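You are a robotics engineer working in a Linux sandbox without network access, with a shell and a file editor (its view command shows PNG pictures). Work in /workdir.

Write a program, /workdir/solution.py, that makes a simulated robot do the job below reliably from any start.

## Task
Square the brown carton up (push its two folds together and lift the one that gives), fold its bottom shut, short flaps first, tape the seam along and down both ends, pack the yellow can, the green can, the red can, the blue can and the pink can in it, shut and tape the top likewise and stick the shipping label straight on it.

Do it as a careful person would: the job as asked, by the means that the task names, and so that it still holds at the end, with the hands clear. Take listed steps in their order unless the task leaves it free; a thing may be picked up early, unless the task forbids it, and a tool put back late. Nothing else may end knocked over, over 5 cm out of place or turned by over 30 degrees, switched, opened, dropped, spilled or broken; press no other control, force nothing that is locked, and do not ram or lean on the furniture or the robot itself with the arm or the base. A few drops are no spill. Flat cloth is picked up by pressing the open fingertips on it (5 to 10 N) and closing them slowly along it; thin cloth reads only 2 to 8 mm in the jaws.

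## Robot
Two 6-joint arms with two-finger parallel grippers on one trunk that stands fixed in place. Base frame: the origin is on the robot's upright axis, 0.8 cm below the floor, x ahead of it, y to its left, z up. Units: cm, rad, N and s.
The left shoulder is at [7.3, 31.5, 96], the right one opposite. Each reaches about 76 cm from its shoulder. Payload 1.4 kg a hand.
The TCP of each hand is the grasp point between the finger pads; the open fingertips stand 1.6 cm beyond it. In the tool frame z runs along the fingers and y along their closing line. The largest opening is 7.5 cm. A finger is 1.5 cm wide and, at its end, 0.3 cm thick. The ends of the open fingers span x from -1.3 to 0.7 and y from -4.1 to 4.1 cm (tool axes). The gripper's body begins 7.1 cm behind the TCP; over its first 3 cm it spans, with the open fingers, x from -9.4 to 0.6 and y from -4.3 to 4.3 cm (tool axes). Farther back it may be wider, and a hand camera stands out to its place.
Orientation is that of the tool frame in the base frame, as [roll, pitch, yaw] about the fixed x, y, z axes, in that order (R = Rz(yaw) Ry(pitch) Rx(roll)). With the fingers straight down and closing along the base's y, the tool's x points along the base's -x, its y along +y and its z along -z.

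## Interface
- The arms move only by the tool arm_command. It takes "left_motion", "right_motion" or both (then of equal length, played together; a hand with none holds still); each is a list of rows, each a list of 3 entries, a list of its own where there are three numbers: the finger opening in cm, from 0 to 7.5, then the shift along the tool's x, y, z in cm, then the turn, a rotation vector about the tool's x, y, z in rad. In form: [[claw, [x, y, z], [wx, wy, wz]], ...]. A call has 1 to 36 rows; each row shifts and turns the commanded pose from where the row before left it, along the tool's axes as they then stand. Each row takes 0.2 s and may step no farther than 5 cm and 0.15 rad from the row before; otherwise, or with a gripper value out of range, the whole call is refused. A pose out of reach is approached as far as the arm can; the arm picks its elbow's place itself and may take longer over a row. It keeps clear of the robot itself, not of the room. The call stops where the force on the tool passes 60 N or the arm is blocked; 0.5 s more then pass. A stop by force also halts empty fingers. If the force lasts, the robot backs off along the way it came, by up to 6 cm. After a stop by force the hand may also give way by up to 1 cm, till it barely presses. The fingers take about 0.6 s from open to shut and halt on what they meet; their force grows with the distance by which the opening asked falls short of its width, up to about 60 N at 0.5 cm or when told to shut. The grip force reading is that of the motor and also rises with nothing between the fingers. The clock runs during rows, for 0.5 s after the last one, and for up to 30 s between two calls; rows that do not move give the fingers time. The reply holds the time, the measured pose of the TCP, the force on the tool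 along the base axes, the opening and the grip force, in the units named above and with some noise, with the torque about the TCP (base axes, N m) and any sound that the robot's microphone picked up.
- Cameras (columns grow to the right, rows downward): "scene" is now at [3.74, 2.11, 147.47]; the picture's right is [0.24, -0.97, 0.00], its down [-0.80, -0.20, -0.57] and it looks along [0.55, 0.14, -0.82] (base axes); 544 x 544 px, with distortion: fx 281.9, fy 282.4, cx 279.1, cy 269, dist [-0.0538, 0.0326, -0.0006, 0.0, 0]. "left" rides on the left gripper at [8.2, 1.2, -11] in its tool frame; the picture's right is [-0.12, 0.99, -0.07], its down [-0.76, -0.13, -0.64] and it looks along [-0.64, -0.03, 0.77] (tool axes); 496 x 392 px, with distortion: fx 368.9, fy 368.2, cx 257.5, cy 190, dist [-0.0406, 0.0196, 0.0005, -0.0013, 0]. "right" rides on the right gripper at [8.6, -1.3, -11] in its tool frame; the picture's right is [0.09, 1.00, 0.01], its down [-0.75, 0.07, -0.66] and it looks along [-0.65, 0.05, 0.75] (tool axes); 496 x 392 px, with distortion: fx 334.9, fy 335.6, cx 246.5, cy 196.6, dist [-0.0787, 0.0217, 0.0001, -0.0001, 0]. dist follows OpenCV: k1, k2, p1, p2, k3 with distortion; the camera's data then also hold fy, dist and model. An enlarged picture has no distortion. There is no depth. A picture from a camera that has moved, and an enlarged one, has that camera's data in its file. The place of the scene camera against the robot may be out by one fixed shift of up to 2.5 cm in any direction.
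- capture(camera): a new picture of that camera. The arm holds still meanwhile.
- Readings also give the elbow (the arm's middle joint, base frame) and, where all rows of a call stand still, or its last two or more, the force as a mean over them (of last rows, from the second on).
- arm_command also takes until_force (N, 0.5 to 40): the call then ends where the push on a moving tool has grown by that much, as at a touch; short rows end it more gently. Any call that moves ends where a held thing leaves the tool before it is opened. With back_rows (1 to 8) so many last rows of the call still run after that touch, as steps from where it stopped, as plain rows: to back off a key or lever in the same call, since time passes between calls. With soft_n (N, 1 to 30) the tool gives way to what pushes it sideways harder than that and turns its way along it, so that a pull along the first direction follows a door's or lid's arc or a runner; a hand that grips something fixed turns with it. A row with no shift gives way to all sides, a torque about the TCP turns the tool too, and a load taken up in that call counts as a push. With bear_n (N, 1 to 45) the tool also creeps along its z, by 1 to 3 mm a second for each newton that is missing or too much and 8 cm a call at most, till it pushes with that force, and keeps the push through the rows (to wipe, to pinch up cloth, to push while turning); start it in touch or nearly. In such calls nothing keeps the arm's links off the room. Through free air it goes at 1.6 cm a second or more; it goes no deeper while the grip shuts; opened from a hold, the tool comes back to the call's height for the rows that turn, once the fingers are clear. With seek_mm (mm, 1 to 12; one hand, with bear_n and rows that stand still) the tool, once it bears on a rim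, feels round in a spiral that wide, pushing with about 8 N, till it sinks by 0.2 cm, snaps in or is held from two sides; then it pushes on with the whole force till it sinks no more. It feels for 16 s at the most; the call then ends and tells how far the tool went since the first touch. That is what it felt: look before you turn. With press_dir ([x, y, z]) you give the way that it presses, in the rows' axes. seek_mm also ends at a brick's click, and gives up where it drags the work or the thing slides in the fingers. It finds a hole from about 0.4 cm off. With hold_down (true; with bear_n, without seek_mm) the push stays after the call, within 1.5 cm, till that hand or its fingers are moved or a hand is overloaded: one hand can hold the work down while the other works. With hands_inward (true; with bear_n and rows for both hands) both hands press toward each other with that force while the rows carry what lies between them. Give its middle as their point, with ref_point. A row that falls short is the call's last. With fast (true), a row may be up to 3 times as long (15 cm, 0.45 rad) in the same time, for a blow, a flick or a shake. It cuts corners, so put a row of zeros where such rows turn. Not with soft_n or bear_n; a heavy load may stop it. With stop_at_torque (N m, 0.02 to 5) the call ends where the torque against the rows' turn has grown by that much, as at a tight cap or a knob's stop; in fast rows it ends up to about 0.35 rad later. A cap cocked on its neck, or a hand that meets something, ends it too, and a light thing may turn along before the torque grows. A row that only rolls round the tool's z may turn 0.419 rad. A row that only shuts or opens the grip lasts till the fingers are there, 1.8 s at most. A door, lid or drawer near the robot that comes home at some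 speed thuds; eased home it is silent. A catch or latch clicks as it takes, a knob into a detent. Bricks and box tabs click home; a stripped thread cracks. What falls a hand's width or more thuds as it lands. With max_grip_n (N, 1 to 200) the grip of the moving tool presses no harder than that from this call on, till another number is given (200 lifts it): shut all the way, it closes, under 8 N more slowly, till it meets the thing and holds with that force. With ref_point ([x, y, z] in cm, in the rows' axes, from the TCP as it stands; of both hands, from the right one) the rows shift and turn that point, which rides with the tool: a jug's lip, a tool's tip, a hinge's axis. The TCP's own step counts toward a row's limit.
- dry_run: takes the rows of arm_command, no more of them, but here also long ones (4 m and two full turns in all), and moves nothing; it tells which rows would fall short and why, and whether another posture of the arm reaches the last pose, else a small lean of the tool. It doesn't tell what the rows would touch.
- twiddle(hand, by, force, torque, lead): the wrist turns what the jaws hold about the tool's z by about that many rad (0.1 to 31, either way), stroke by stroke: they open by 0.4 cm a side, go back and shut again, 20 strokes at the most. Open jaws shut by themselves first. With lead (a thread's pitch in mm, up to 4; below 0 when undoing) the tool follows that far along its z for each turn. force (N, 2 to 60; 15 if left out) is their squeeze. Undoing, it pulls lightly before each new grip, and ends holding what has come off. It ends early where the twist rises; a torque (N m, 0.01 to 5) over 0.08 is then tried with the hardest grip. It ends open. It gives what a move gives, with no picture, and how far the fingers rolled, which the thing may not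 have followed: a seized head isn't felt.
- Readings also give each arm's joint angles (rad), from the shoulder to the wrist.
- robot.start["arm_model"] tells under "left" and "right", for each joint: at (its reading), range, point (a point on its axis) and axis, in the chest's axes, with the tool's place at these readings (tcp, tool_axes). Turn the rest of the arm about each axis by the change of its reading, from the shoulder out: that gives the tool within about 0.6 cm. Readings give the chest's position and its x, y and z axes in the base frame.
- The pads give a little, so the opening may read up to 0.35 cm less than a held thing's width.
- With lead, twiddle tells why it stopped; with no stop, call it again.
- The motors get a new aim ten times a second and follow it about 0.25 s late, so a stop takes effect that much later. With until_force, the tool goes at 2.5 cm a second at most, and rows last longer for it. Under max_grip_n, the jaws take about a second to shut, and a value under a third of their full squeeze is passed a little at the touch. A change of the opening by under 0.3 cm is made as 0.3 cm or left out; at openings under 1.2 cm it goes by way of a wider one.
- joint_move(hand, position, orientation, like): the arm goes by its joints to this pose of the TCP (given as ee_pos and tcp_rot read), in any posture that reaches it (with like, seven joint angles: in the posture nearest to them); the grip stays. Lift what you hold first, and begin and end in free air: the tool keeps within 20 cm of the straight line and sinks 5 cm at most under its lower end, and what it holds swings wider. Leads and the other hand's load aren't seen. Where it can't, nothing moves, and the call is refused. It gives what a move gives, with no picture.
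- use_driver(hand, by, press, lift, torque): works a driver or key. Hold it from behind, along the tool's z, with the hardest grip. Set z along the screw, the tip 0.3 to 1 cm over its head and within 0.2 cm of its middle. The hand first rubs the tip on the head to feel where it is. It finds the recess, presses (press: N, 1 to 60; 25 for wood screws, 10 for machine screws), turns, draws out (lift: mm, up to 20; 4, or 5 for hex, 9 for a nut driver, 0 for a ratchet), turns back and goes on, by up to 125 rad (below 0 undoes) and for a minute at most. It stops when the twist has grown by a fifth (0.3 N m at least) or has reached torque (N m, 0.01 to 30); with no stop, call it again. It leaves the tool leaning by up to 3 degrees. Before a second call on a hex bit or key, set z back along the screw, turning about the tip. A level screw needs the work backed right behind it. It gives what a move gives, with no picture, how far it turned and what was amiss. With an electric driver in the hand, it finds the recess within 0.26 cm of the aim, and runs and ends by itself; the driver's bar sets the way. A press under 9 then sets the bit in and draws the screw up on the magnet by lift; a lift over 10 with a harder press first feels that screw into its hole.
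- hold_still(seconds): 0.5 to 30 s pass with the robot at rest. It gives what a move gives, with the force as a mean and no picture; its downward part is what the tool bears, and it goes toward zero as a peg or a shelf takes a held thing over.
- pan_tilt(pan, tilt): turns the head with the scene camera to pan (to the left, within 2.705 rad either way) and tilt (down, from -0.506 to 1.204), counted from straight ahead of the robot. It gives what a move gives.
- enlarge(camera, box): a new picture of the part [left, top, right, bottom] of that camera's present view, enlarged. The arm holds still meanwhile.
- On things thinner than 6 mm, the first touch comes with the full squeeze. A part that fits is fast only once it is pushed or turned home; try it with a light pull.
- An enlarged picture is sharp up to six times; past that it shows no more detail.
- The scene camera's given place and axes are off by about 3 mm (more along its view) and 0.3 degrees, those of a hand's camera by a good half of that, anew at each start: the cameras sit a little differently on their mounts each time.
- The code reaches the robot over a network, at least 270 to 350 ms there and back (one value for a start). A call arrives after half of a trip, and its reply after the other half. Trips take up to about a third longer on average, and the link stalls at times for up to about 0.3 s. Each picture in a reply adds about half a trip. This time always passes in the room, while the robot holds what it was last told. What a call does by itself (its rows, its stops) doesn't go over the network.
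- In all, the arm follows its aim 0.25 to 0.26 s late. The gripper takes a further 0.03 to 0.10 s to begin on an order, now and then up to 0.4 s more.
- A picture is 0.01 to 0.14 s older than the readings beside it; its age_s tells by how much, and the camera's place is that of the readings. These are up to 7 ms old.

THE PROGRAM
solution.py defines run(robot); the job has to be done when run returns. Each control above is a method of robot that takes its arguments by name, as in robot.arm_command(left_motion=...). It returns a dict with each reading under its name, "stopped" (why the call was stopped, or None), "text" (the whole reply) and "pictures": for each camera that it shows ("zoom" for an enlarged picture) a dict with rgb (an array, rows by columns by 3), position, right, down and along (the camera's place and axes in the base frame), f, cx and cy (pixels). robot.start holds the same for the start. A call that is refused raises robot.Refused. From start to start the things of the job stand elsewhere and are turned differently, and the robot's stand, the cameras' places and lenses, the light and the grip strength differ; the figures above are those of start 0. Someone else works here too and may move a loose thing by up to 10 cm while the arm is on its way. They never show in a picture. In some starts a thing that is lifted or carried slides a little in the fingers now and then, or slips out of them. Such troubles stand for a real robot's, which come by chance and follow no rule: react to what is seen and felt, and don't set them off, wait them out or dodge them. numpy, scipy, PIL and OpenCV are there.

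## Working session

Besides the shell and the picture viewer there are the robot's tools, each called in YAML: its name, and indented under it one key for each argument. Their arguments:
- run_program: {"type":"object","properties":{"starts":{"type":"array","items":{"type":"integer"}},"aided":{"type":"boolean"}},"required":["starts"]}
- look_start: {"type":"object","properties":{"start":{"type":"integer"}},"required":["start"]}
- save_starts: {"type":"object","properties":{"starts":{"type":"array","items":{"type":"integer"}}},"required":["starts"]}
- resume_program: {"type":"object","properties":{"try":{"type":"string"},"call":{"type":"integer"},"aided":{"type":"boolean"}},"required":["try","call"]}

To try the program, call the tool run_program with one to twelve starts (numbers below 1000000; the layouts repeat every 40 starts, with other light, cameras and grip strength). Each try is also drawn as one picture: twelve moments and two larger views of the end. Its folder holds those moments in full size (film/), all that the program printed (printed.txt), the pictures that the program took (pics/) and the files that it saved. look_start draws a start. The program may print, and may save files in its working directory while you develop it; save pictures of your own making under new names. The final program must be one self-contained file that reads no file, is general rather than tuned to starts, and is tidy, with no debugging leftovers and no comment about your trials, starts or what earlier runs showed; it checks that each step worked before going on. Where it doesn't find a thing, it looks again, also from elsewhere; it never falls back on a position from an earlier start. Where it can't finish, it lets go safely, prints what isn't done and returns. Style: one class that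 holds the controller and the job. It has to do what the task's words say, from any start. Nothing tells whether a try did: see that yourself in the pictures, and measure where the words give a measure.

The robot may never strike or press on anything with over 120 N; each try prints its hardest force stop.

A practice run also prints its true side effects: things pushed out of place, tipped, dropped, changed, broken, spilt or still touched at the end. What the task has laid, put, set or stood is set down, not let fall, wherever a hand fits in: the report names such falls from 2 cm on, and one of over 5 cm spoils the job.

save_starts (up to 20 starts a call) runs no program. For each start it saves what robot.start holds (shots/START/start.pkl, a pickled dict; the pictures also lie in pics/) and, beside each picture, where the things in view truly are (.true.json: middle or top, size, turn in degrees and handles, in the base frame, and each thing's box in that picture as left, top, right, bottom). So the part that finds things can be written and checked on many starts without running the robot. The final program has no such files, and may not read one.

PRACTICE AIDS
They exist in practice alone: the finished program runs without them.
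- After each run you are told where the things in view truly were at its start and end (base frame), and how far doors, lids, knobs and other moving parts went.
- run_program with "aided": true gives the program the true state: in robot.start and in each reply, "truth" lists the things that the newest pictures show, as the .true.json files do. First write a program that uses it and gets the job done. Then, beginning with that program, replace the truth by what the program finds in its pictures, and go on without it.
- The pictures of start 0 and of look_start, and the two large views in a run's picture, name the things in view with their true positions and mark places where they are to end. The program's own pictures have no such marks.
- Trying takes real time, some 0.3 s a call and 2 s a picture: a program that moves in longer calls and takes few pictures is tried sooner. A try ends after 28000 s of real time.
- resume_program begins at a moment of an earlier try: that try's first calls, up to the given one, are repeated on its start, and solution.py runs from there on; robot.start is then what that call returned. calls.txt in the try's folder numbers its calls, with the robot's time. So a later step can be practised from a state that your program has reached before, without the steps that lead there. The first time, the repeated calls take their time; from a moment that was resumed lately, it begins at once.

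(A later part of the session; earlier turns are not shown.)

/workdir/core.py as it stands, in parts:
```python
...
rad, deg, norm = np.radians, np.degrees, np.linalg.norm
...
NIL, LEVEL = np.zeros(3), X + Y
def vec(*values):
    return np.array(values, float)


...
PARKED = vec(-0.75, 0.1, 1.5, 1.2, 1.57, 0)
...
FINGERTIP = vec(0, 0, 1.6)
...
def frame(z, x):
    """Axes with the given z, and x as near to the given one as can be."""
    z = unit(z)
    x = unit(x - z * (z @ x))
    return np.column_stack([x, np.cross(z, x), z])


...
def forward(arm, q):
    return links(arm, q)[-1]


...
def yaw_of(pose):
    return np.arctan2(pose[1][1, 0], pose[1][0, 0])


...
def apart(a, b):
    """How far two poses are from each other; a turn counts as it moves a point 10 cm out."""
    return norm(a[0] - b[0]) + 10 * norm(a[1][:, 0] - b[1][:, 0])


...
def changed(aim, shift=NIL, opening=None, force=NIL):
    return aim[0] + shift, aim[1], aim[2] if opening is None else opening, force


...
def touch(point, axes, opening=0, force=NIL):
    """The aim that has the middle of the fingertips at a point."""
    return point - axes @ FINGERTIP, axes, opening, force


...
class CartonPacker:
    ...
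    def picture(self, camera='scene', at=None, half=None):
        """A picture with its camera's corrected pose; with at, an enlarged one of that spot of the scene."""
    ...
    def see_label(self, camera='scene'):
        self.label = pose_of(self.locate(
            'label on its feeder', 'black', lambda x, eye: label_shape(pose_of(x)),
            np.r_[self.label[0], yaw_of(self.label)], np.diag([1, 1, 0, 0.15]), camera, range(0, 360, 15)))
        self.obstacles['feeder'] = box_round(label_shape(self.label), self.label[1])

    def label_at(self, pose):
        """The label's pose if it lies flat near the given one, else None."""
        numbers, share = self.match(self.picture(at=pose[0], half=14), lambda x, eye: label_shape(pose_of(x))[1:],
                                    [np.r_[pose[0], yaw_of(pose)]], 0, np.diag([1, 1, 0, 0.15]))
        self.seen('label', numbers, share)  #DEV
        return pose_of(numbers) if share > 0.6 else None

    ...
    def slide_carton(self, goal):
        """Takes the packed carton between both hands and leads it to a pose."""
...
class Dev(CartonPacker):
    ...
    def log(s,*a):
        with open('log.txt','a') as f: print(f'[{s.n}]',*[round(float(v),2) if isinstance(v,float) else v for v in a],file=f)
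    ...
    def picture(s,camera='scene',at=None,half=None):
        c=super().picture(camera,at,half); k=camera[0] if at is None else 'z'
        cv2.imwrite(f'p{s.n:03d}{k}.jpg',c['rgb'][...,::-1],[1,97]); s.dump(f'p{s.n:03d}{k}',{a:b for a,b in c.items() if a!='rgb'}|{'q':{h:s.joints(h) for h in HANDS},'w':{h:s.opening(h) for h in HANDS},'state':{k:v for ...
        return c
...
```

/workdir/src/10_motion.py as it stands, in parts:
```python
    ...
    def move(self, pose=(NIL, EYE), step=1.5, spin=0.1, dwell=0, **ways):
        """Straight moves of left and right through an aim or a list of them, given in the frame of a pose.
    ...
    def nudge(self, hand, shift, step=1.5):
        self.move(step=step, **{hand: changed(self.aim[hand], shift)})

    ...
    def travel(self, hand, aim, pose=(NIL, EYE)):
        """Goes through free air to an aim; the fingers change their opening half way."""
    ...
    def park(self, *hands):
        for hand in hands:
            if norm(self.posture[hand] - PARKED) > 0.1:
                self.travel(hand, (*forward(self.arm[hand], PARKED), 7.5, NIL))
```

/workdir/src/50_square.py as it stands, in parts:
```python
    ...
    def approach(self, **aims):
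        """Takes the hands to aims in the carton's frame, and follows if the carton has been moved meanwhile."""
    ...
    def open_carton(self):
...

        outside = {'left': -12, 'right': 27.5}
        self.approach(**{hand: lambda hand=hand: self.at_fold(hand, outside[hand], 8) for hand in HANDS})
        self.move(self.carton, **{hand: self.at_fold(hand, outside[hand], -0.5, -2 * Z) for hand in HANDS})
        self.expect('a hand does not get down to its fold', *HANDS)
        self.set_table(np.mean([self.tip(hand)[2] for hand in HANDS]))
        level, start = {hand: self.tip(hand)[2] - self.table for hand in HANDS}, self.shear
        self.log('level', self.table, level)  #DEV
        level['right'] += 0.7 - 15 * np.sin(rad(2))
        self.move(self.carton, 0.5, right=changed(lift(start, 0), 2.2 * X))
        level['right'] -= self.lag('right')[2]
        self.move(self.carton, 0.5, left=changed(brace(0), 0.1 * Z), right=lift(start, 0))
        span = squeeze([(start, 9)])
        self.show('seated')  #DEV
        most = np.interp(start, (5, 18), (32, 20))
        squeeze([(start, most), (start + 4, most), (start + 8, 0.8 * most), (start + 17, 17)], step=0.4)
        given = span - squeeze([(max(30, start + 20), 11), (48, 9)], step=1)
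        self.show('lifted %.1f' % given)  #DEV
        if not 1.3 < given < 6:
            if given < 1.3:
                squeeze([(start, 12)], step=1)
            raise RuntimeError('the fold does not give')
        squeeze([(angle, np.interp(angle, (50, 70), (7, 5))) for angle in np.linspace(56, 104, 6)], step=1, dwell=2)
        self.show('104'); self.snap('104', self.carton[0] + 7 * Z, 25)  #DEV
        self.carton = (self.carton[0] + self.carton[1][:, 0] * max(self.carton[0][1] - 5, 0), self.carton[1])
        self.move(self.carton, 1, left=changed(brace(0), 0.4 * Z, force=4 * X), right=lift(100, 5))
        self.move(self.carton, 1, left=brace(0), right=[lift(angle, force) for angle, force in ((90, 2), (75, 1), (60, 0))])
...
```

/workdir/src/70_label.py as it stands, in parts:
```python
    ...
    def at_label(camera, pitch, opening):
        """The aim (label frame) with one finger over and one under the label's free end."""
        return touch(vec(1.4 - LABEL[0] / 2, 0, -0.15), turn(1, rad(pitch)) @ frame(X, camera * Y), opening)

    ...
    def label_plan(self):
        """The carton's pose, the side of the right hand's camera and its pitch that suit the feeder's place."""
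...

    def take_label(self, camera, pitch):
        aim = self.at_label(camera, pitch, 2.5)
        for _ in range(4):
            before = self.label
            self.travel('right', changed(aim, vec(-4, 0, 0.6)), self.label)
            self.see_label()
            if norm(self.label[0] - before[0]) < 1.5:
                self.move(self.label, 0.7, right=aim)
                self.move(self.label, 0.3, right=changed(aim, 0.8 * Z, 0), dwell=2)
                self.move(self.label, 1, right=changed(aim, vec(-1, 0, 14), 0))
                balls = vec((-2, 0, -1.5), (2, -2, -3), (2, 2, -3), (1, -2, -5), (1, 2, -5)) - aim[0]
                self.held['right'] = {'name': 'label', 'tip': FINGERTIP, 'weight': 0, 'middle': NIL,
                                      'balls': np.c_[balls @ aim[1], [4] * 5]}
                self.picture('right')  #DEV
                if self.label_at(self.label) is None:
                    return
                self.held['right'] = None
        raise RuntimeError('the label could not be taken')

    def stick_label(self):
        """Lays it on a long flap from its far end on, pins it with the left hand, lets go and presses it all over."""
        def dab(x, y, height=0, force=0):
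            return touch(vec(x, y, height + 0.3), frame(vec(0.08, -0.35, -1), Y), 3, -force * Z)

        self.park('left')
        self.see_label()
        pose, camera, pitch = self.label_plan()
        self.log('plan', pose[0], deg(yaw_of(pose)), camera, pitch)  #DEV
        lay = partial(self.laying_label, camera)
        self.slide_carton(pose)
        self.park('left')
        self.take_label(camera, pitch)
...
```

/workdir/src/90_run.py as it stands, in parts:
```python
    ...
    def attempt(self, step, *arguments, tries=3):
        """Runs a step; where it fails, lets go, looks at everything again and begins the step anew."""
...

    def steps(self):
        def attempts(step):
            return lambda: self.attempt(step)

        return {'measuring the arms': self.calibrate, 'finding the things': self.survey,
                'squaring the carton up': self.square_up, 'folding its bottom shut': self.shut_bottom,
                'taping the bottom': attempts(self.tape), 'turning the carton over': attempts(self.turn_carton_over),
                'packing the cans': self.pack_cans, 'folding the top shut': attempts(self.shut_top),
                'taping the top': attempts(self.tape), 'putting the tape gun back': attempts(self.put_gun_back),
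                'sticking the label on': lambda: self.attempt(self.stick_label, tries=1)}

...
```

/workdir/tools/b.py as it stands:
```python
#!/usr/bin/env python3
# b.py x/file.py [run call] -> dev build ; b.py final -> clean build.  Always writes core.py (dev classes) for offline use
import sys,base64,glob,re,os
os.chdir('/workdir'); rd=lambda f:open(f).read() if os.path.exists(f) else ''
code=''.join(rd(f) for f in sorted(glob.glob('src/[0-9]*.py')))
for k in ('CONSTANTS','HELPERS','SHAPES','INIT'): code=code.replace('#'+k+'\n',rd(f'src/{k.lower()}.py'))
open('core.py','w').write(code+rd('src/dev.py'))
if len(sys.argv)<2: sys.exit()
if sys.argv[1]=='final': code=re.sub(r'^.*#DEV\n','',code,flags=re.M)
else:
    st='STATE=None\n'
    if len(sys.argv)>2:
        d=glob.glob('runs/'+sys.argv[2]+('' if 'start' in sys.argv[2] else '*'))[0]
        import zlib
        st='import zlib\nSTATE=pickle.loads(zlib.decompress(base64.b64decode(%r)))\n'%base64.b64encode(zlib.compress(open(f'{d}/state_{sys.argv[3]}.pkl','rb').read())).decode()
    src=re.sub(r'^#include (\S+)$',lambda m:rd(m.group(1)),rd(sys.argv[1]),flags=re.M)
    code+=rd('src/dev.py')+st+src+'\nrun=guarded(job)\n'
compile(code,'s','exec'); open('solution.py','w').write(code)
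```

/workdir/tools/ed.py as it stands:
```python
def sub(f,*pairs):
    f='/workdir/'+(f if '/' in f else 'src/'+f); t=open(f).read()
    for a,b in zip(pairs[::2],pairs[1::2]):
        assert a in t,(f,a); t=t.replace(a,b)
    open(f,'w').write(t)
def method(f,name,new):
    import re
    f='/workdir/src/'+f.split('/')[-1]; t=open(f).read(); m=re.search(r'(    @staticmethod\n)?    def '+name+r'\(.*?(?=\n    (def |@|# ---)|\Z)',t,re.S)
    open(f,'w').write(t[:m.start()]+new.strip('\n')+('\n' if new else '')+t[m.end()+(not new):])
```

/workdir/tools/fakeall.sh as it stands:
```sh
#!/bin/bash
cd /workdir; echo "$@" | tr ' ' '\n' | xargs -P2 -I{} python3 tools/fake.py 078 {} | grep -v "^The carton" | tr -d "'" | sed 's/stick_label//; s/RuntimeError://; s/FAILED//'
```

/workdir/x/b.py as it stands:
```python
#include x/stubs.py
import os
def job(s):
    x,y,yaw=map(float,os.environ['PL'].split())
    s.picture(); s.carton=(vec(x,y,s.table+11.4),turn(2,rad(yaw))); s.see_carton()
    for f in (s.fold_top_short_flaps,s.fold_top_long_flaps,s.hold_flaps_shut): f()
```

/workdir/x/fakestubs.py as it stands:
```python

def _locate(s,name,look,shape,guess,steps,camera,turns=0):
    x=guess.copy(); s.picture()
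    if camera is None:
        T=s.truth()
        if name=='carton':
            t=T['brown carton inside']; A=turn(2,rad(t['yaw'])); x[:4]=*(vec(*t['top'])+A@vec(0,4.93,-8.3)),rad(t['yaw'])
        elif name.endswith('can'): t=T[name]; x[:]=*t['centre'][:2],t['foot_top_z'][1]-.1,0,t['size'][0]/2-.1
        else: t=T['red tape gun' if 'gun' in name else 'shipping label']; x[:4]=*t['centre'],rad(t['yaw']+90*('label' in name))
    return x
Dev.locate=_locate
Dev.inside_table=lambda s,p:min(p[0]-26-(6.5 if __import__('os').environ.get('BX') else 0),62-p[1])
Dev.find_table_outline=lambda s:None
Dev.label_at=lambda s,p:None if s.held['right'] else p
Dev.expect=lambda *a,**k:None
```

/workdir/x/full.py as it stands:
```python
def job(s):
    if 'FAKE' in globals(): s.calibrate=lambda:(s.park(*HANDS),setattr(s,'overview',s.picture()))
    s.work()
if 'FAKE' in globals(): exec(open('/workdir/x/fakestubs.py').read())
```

```bash
cd /workdir && cat > /tmp/e.py <<'EOF'
import sys; sys.path.insert(0,'tools')
from ed import *
F='src/70_label.py'
method(F,'take_label','''    def take_label(self):
        self.park('left')
        self.see_label()
        pose, camera, pitch = self.label_plan()
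        self.log('plan', pose[0], deg(yaw_of(pose)), camera, pitch)  #DEV
        self.slide_carton(pose)
        self.park('left')
        aim = self.at_label(camera, pitch, 2.5)
        for _ in range(4):
            before = self.label
            self.travel('right', changed(aim, vec(-4, 0, 0.6)), self.label)
            self.see_label()
            if norm(self.label[0] - before[0]) < 1.5 and self.aim['right'][2] == aim[2]:
                self.move(self.label, 0.7, right=aim)
                self.move(self.label, 0.3, right=changed(aim, 0.8 * Z, 0), dwell=2)
                self.move(self.label, 1, right=changed(aim, vec(-1, 0, 14), 0))
                balls = vec((-2, 0, -1.5), (2, -2, -3), (2, 2, -3), (1, -2, -5), (1, 2, -5)) - aim[0]
                self.held['right'] = {'name': 'label', 'tip': FINGERTIP, 'weight': 0, 'middle': NIL, 'camera': camera,
                                      'balls': np.c_[balls @ aim[1], [4] * 5]}
                self.picture('right')  #DEV
                if self.label_at(self.label) is None:
                    return
                self.held['right'] = None
        raise RuntimeError('the label could not be taken')

    def label_place(self):
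        return self.carton[0] - 3 * self.carton[1][:, 1], self.carton[1]

    @staticmethod
    def dab(x, y, height=0, force=0):
        """The left hand's aim (frame of the label's place) for pressing the label on."""
        return touch(vec(x, y, height + 0.3), frame(vec(0.08, -0.35, -1), Y), 3, -force * Z)

    def lay_label(self):
        """Lays it on a long flap from its far end on, and pins it with the left hand while the right one lets go."""
        if not self.held['right']:
            self.take_label()
        lay = partial(self.laying_label, self.held['right']['camera'])
        self.approach(right=lambda: changed(lay(36), vec(0, -3, 5)))
        place = self.label_place()
        self.move(place, 0.7, right=[lay(droop) for droop in (36, 28, 20, 14, 8)])
        self.held['right'] = None
        self.travel('left', self.dab(3, 0, 6), place)
        self.move(place, 1, left=[self.dab(3, 0), self.dab(3, 0, 0, 9)], dwell=1)
        self.move(place, 0.5, right=[changed(lay(8, 1.5), way) for way in (0.7 * Z, vec(-5, 0, 1.5))])
        self.nudge('right', vec(0, -3, 4))
        self.park('right')
        self.move(place, left=[self.dab(3, 0), self.dab(3, 0, 3)])

    def press_label(self):
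        place = self.label_place()
        self.travel('left', self.dab(3, 0, 4), place)
        for y, x in product((0, -2.5, 2.5), (3.2, 1.6, 0, -1.6, -3.2)):
            down = [self.dab(x, y, 1.2), self.dab(x, y), self.dab(x, y, 0, 12)]
            self.move(place, left=down + down[::-1])
        self.nudge('left', 6 * Z)
        self.park('left')
        label = self.label_at(place)
        if label is None or apart(label, place) > 3.5:
            raise RuntimeError('the label does not lie straight on the carton')
''')
method(F,'stick_label','')
sub('src/90_run.py','''    def steps(self):''','''    def stick_label(self):
        self.attempt(self.lay_label)
        self.attempt(self.press_label, tries=2)

    def steps(self):''',"lambda: self.attempt(self.stick_label, tries=1)","self.stick_label")
sub('src/10_motion.py',"(*forward(self.arm[hand], PARKED), 7.5, NIL))","(*forward(self.arm[hand], PARKED), 0 if self.held[hand] else 7.5, NIL))")
sub('src/50_square.py',"level['right'] += 0.7 - 15 * np.sin(rad(2))","level['right'] += 0.4","1.3 < given < 6:","1.3 < given < 4.7:")
EOF
python3 /tmp/e.py; tail -5 src/70_label.py; cat >> x/fakestubs.py <<'EOF'
WHOLE_STRIP=''
EOF
python3 tools/b.py x/full.py && time tools/fakeall.sh $(seq 0 39) | cut -c1-260
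```

```text
        self.park('left')
        label = self.label_at(place)
        if label is None or apart(label, place) > 3.5:
            raise RuntimeError('the label does not lie straight on the carton')

0 {} ["[144]  TypeError: unsupported operand type(s) for +: NoneType and int"] tape  t 222.5
1 {} ["[149]  TypeError: unsupported operand type(s) for +: NoneType and int"] tape  t 259.05
3 {} ["[141]  TypeError: unsupported operand type(s) for +: NoneType and int"] tape  t 243.1
2 {slide_flat_carton:lean: -21.0, slide_flat_carton:body: -0.29, slide_flat_carton:gun handle: -1.02, open_carton:gun handle: -1.92, squeeze:gun handle: -0.58} ["[166]  TypeError: unsupported operand type(s) for +: NoneType and int"] tape  t 315.4
4 {} ["[132]  TypeError: unsupported operand type(s) for +: NoneType and int"] tape  t 223.3
5 {} ["[149]  TypeError: unsupported operand type(s) for +: NoneType and int"] tape  t 262.45
6 {} ["[140]  TypeError: unsupported operand type(s) for +: NoneType and int"] tape  t 237.25
7 {} ["[132]  TypeError: unsupported operand type(s) for +: NoneType and int"] tape  t 228.3
8 {} ["[149]  TypeError: unsupported operand type(s) for +: NoneType and int"] tape  t 255.65
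9 {} ["[149]  TypeError: unsupported operand type(s) for +: NoneType and int"] tape  t 260.05
10 {} ["[141]  TypeError: unsupported operand type(s) for +: NoneType and int"] tape  t 242.1
11 {} ["[149]  TypeError: unsupported operand type(s) for +: NoneType and int"] tape  t 261.05
12 {} ["[133]  TypeError: unsupported operand type(s) for +: NoneType and int"] tape  t 227.55
13 {} ["[124]  TypeError: unsupported operand type(s) for +: NoneType and int"] tape  t 209.55
14 {} ["[149]  TypeError: unsupported operand type(s) for +: NoneType and int"] tape  t 256.45
15 {} ["[140]  TypeError: unsupported operand type(s) for +: NoneType and int"] tape  t 239.05
16 {} ["[149]  TypeError: unsupported operand type(s) for +: NoneType and int"] tape  t 260.25
17 {} ["[141]  TypeError: unsupported operand type(s) for +: NoneType and int"] tape  t 242.5
18 {} ["[140]  TypeError: unsupported operand type(s) for +: NoneType and int"] tape  t 233.65
19 {} ["[158]  TypeError: unsupported operand type(s) for +: NoneType and int"] tape  t 279.65
20 {open_carton:feeder: -0.35} ["[148]  TypeError: unsupported operand type(s) for +: NoneType and int"] tape  t 258.6
21 {} ["[149]  TypeError: unsupported operand type(s) for +: NoneType and int"] tape  t 254.65
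22 {stand_carton_up:body: 0.28} ["[148]  TypeError: unsupported operand type(s) for +: NoneType and int"] tape  t 253.2
23 {} ["[141]  TypeError: unsupported operand type(s) for +: NoneType and int"] tape  t 240.3
24 {} ["[150]  TypeError: unsupported operand type(s) for +: NoneType and int"] tape  t 259.1
25 {} ["[140]  TypeError: unsupported operand type(s) for +: NoneType and int"] tape  t 239.05
26 {} ["[148]  TypeError: unsupported operand type(s) for +: NoneType and int"] tape  t 250.8
27 {} ["[148]  TypeError: unsupported operand type(s) for +: NoneType and int"] tape  t 255.8
28 {} ["[133]  TypeError: unsupported operand type(s) for +: NoneType and int"] tape  t 227.75
29 {} ["[149]  TypeError: unsupported operand type(s) for +: NoneType and int"] tape  t 257.25
30 {} ["[140]  TypeError: unsupported operand type(s) for +: NoneType and int"] tape  t 241.25
31 {} ["[132]  TypeError: unsupported operand type(s) for +: NoneType and int"] tape  t 222.5
32 {} ["[140]  TypeError: unsupported operand type(s) for +: NoneType and int"] tape  t 237.45
33 {} ["[132]  TypeError: unsupported operand type(s) for +: NoneType and int"] tape  t 221.9
34 {} ["[149]  TypeError: unsupported operand type(s) for +: NoneType and int"] tape  t 258.25
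35 {} ["[132]  TypeError: unsupported operand type(s) for +: NoneType and int"] tape  t 223.1
36 {} ["[156]  TypeError: unsupported operand type(s) for +: NoneType and int"] tape  t 268.35
37 {} ["[140]  TypeError: unsupported operand type(s) for +: NoneType and int"] tape  t 241.05
38 {} ["[140]  TypeError: unsupported operand type(s) for +: NoneType and int"] tape  t 237.05
39 {} ["[141]  TypeError: unsupported operand type(s) for +: NoneType and int"] tape  t 241.7
real	1m55.845s
user	3m39.635s
sys	0m2.458s
```

```bash
cd /workdir && cat >> x/fakestubs.py <<'EOF'
Dev.match=lambda s,p,shape,g,*a:(g[0],1)
EOF
python3 tools/b.py x/full.py && time tools/fakeall.sh $(seq 0 39) | grep -v "^[0-9]* {} \[\]" | cut -c1-260
```

```text
0 {} [.9 if z>0 and x>-11.7 else -0.5 if z>0 else z),t | ValueError: not enough values to unpack (expected 3, got 2)] tape  t 222.5
1 {} [.9 if z>0 and x>-11.7 else -0.5 if z>0 else z),t | ValueError: not enough values to unpack (expected 3, got 2)] tape  t 259.05
3 {} [.9 if z>0 and x>-11.7 else -0.5 if z>0 else z),t | ValueError: not enough values to unpack (expected 3, got 2)] tape  t 243.1
2 {slide_flat_carton:lean: -21.0, slide_flat_carton:body: -0.29, slide_flat_carton:gun handle: -1.02, open_carton:gun handle: -1.92, squeeze:gun handle: -0.58} [.9 if z>0 and x>-11.7 else -0.5 if z>0 else z),t | ValueError: not enough values to unpack (expecte
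4 {} [.9 if z>0 and x>-11.7 else -0.5 if z>0 else z),t | ValueError: not enough values to unpack (expected 3, got 2)] tape  t 223.3
5 {} [.9 if z>0 and x>-11.7 else -0.5 if z>0 else z),t | ValueError: not enough values to unpack (expected 3, got 2)] tape  t 262.45
6 {} [.9 if z>0 and x>-11.7 else -0.5 if z>0 else z),t | ValueError: not enough values to unpack (expected 3, got 2)] tape  t 237.25
7 {} [.9 if z>0 and x>-11.7 else -0.5 if z>0 else z),t | ValueError: not enough values to unpack (expected 3, got 2)] tape  t 228.3
8 {} [.9 if z>0 and x>-11.7 else -0.5 if z>0 else z),t | ValueError: not enough values to unpack (expected 3, got 2)] tape  t 255.65
9 {} [.9 if z>0 and x>-11.7 else -0.5 if z>0 else z),t | ValueError: not enough values to unpack (expected 3, got 2)] tape  t 260.05
10 {} [.9 if z>0 and x>-11.7 else -0.5 if z>0 else z),t | ValueError: not enough values to unpack (expected 3, got 2)] tape  t 242.1
11 {} [.9 if z>0 and x>-11.7 else -0.5 if z>0 else z),t | ValueError: not enough values to unpack (expected 3, got 2)] tape  t 261.05
12 {} [.9 if z>0 and x>-11.7 else -0.5 if z>0 else z),t | ValueError: not enough values to unpack (expected 3, got 2)] tape  t 227.55
13 {} [.9 if z>0 and x>-11.7 else -0.5 if z>0 else z),t | ValueError: not enough values to unpack (expected 3, got 2)] tape  t 209.55
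14 {} [.9 if z>0 and x>-11.7 else -0.5 if z>0 else z),t | ValueError: not enough values to unpack (expected 3, got 2)] tape  t 256.45
15 {} [.9 if z>0 and x>-11.7 else -0.5 if z>0 else z),t | ValueError: not enough values to unpack (expected 3, got 2)] tape  t 239.05
16 {} [.9 if z>0 and x>-11.7 else -0.5 if z>0 else z),t | ValueError: not enough values to unpack (expected 3, got 2)] tape  t 260.25
17 {} [.9 if z>0 and x>-11.7 else -0.5 if z>0 else z),t | ValueError: not enough values to unpack (expected 3, got 2)] tape  t 242.5
18 {} [.9 if z>0 and x>-11.7 else -0.5 if z>0 else z),t | ValueError: not enough values to unpack (expected 3, got 2)] tape  t 233.65
19 {} [.9 if z>0 and x>-11.7 else -0.5 if z>0 else z),t | ValueError: not enough values to unpack (expected 3, got 2)] tape  t 279.65
20 {open_carton:feeder: -0.35} [.9 if z>0 and x>-11.7 else -0.5 if z>0 else z),t | ValueError: not enough values to unpack (expected 3, got 2)] tape  t 258.6
21 {} [.9 if z>0 and x>-11.7 else -0.5 if z>0 else z),t | ValueError: not enough values to unpack (expected 3, got 2)] tape  t 254.65
22 {stand_carton_up:body: 0.28} [.9 if z>0 and x>-11.7 else -0.5 if z>0 else z),t | ValueError: not enough values to unpack (expected 3, got 2)] tape  t 253.2
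23 {} [.9 if z>0 and x>-11.7 else -0.5 if z>0 else z),t | ValueError: not enough values to unpack (expected 3, got 2)] tape  t 240.3
24 {} [.9 if z>0 and x>-11.7 else -0.5 if z>0 else z),t | ValueError: not enough values to unpack (expected 3, got 2)] tape  t 259.1
25 {} [.9 if z>0 and x>-11.7 else -0.5 if z>0 else z),t | ValueError: not enough values to unpack (expected 3, got 2)] tape  t 239.05
26 {} [.9 if z>0 and x>-11.7 else -0.5 if z>0 else z),t | ValueError: not enough values to unpack (expected 3, got 2)] tape  t 250.8
27 {} [.9 if z>0 and x>-11.7 else -0.5 if z>0 else z),t | ValueError: not enough values to unpack (expected 3, got 2)] tape  t 255.8
28 {} [.9 if z>0 and x>-11.7 else -0.5 if z>0 else z),t | ValueError: not enough values to unpack (expected 3, got 2)] tape  t 227.75
29 {} [.9 if z>0 and x>-11.7 else -0.5 if z>0 else z),t | ValueError: not enough values to unpack (expected 3, got 2)] tape  t 257.25
30 {} [.9 if z>0 and x>-11.7 else -0.5 if z>0 else z),t | ValueError: not enough values to unpack (expected 3, got 2)] tape  t 241.25
31 {} [.9 if z>0 and x>-11.7 else -0.5 if z>0 else z),t | ValueError: not enough values to unpack (expected 3, got 2)] tape  t 222.5
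32 {} [.9 if z>0 and x>-11.7 else -0.5 if z>0 else z),t | ValueError: not enough values to unpack (expected 3, got 2)] tape  t 237.45
33 {} [.9 if z>0 and x>-11.7 else -0.5 if z>0 else z),t | ValueError: not enough values to unpack (expected 3, got 2)] tape  t 221.9
35 {} [.9 if z>0 and x>-11.7 else -0.5 if z>0 else z),t | ValueError: not enough values to unpack (expected 3, got 2)] tape  t 223.1
34 {} [.9 if z>0 and x>-11.7 else -0.5 if z>0 else z),t | ValueError: not enough values to unpack (expected 3, got 2)] tape  t 258.25
36 {} [.9 if z>0 and x>-11.7 else -0.5 if z>0 else z),t | ValueError: not enough values to unpack (expected 3, got 2)] tape  t 268.35
37 {} [.9 if z>0 and x>-11.7 else -0.5 if z>0 else z),t | ValueError: not enough values to unpack (expected 3, got 2)] tape  t 241.05
38 {} [.9 if z>0 and x>-11.7 else -0.5 if z>0 else z),t | ValueError: not enough values to unpack (expected 3, got 2)] tape  t 237.05
39 {} [.9 if z>0 and x>-11.7 else -0.5 if z>0 else z),t | ValueError: not enough values to unpack (expected 3, got 2)] tape  t 241.7
real	1m59.667s
user	3m50.506s
sys	0m2.326s
```

```bash
cd /workdir && grep -n "x>-11.7" tools/fake.py | cut -c1-400
```

```text
64:    x,z,t=ro(s,*w,**k); return (10.6 if x>10.7 and z<0 else 8.5 if x>10 and z>0.5 else x),(0.9 if z>0 and x>-11.7 else -0.5 if z>0 else z),t
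```

```bash
cd /workdir && sed -i '64s/x,z,t=ro/x,z=ro/; 64s/,t$//' tools/fake.py && tools/fakeall.sh 0 1 | cut -c1-260
```

```text
0 {fold_first_top_long_flap:hands: -0.56} [] press_label  t 895.3
1 {take_can:body: -0.69, fold_first_top_long_flap:hands: -0.72} [] press_label  t 863.45
```

```bash
cd /workdir && tools/fakeall.sh $(seq 2 39) | sed 's/,\? \?fold_first_top_long_flap:hands: -0.[0-9]*//' | grep -v "^[0-9]* {} \[\]" | cut -c1-220 | head -20
```

```text
2 {slide_flat_carton:lean: -21.0, slide_flat_carton:body: -0.29, slide_flat_carton:gun handle: -1.02, open_carton:gun handle: -1.92, squeeze:gun handle: -0.58} [] press_label  t 918.0
20 {open_carton:feeder: -0.35} [] press_label  t 885.05
22 {stand_carton_up:body: 0.28} [] press_label  t 846.25
Trying again: there is no free spot for the yellow can.
Trying again: there is no free spot for the yellow can.
Trying again: there is no free spot for the yellow can.
Stopped: there is no free spot for the yellow can. Not done: packing the cans, folding the top shut, taping the top, putting the tape gun back, sticking the label on.
30 {} [[200] TROUBLE there is no free spot for the yellow can, [210] TROUBLE there is no free spot for the yellow can] pack_can yellow t 414.0
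```

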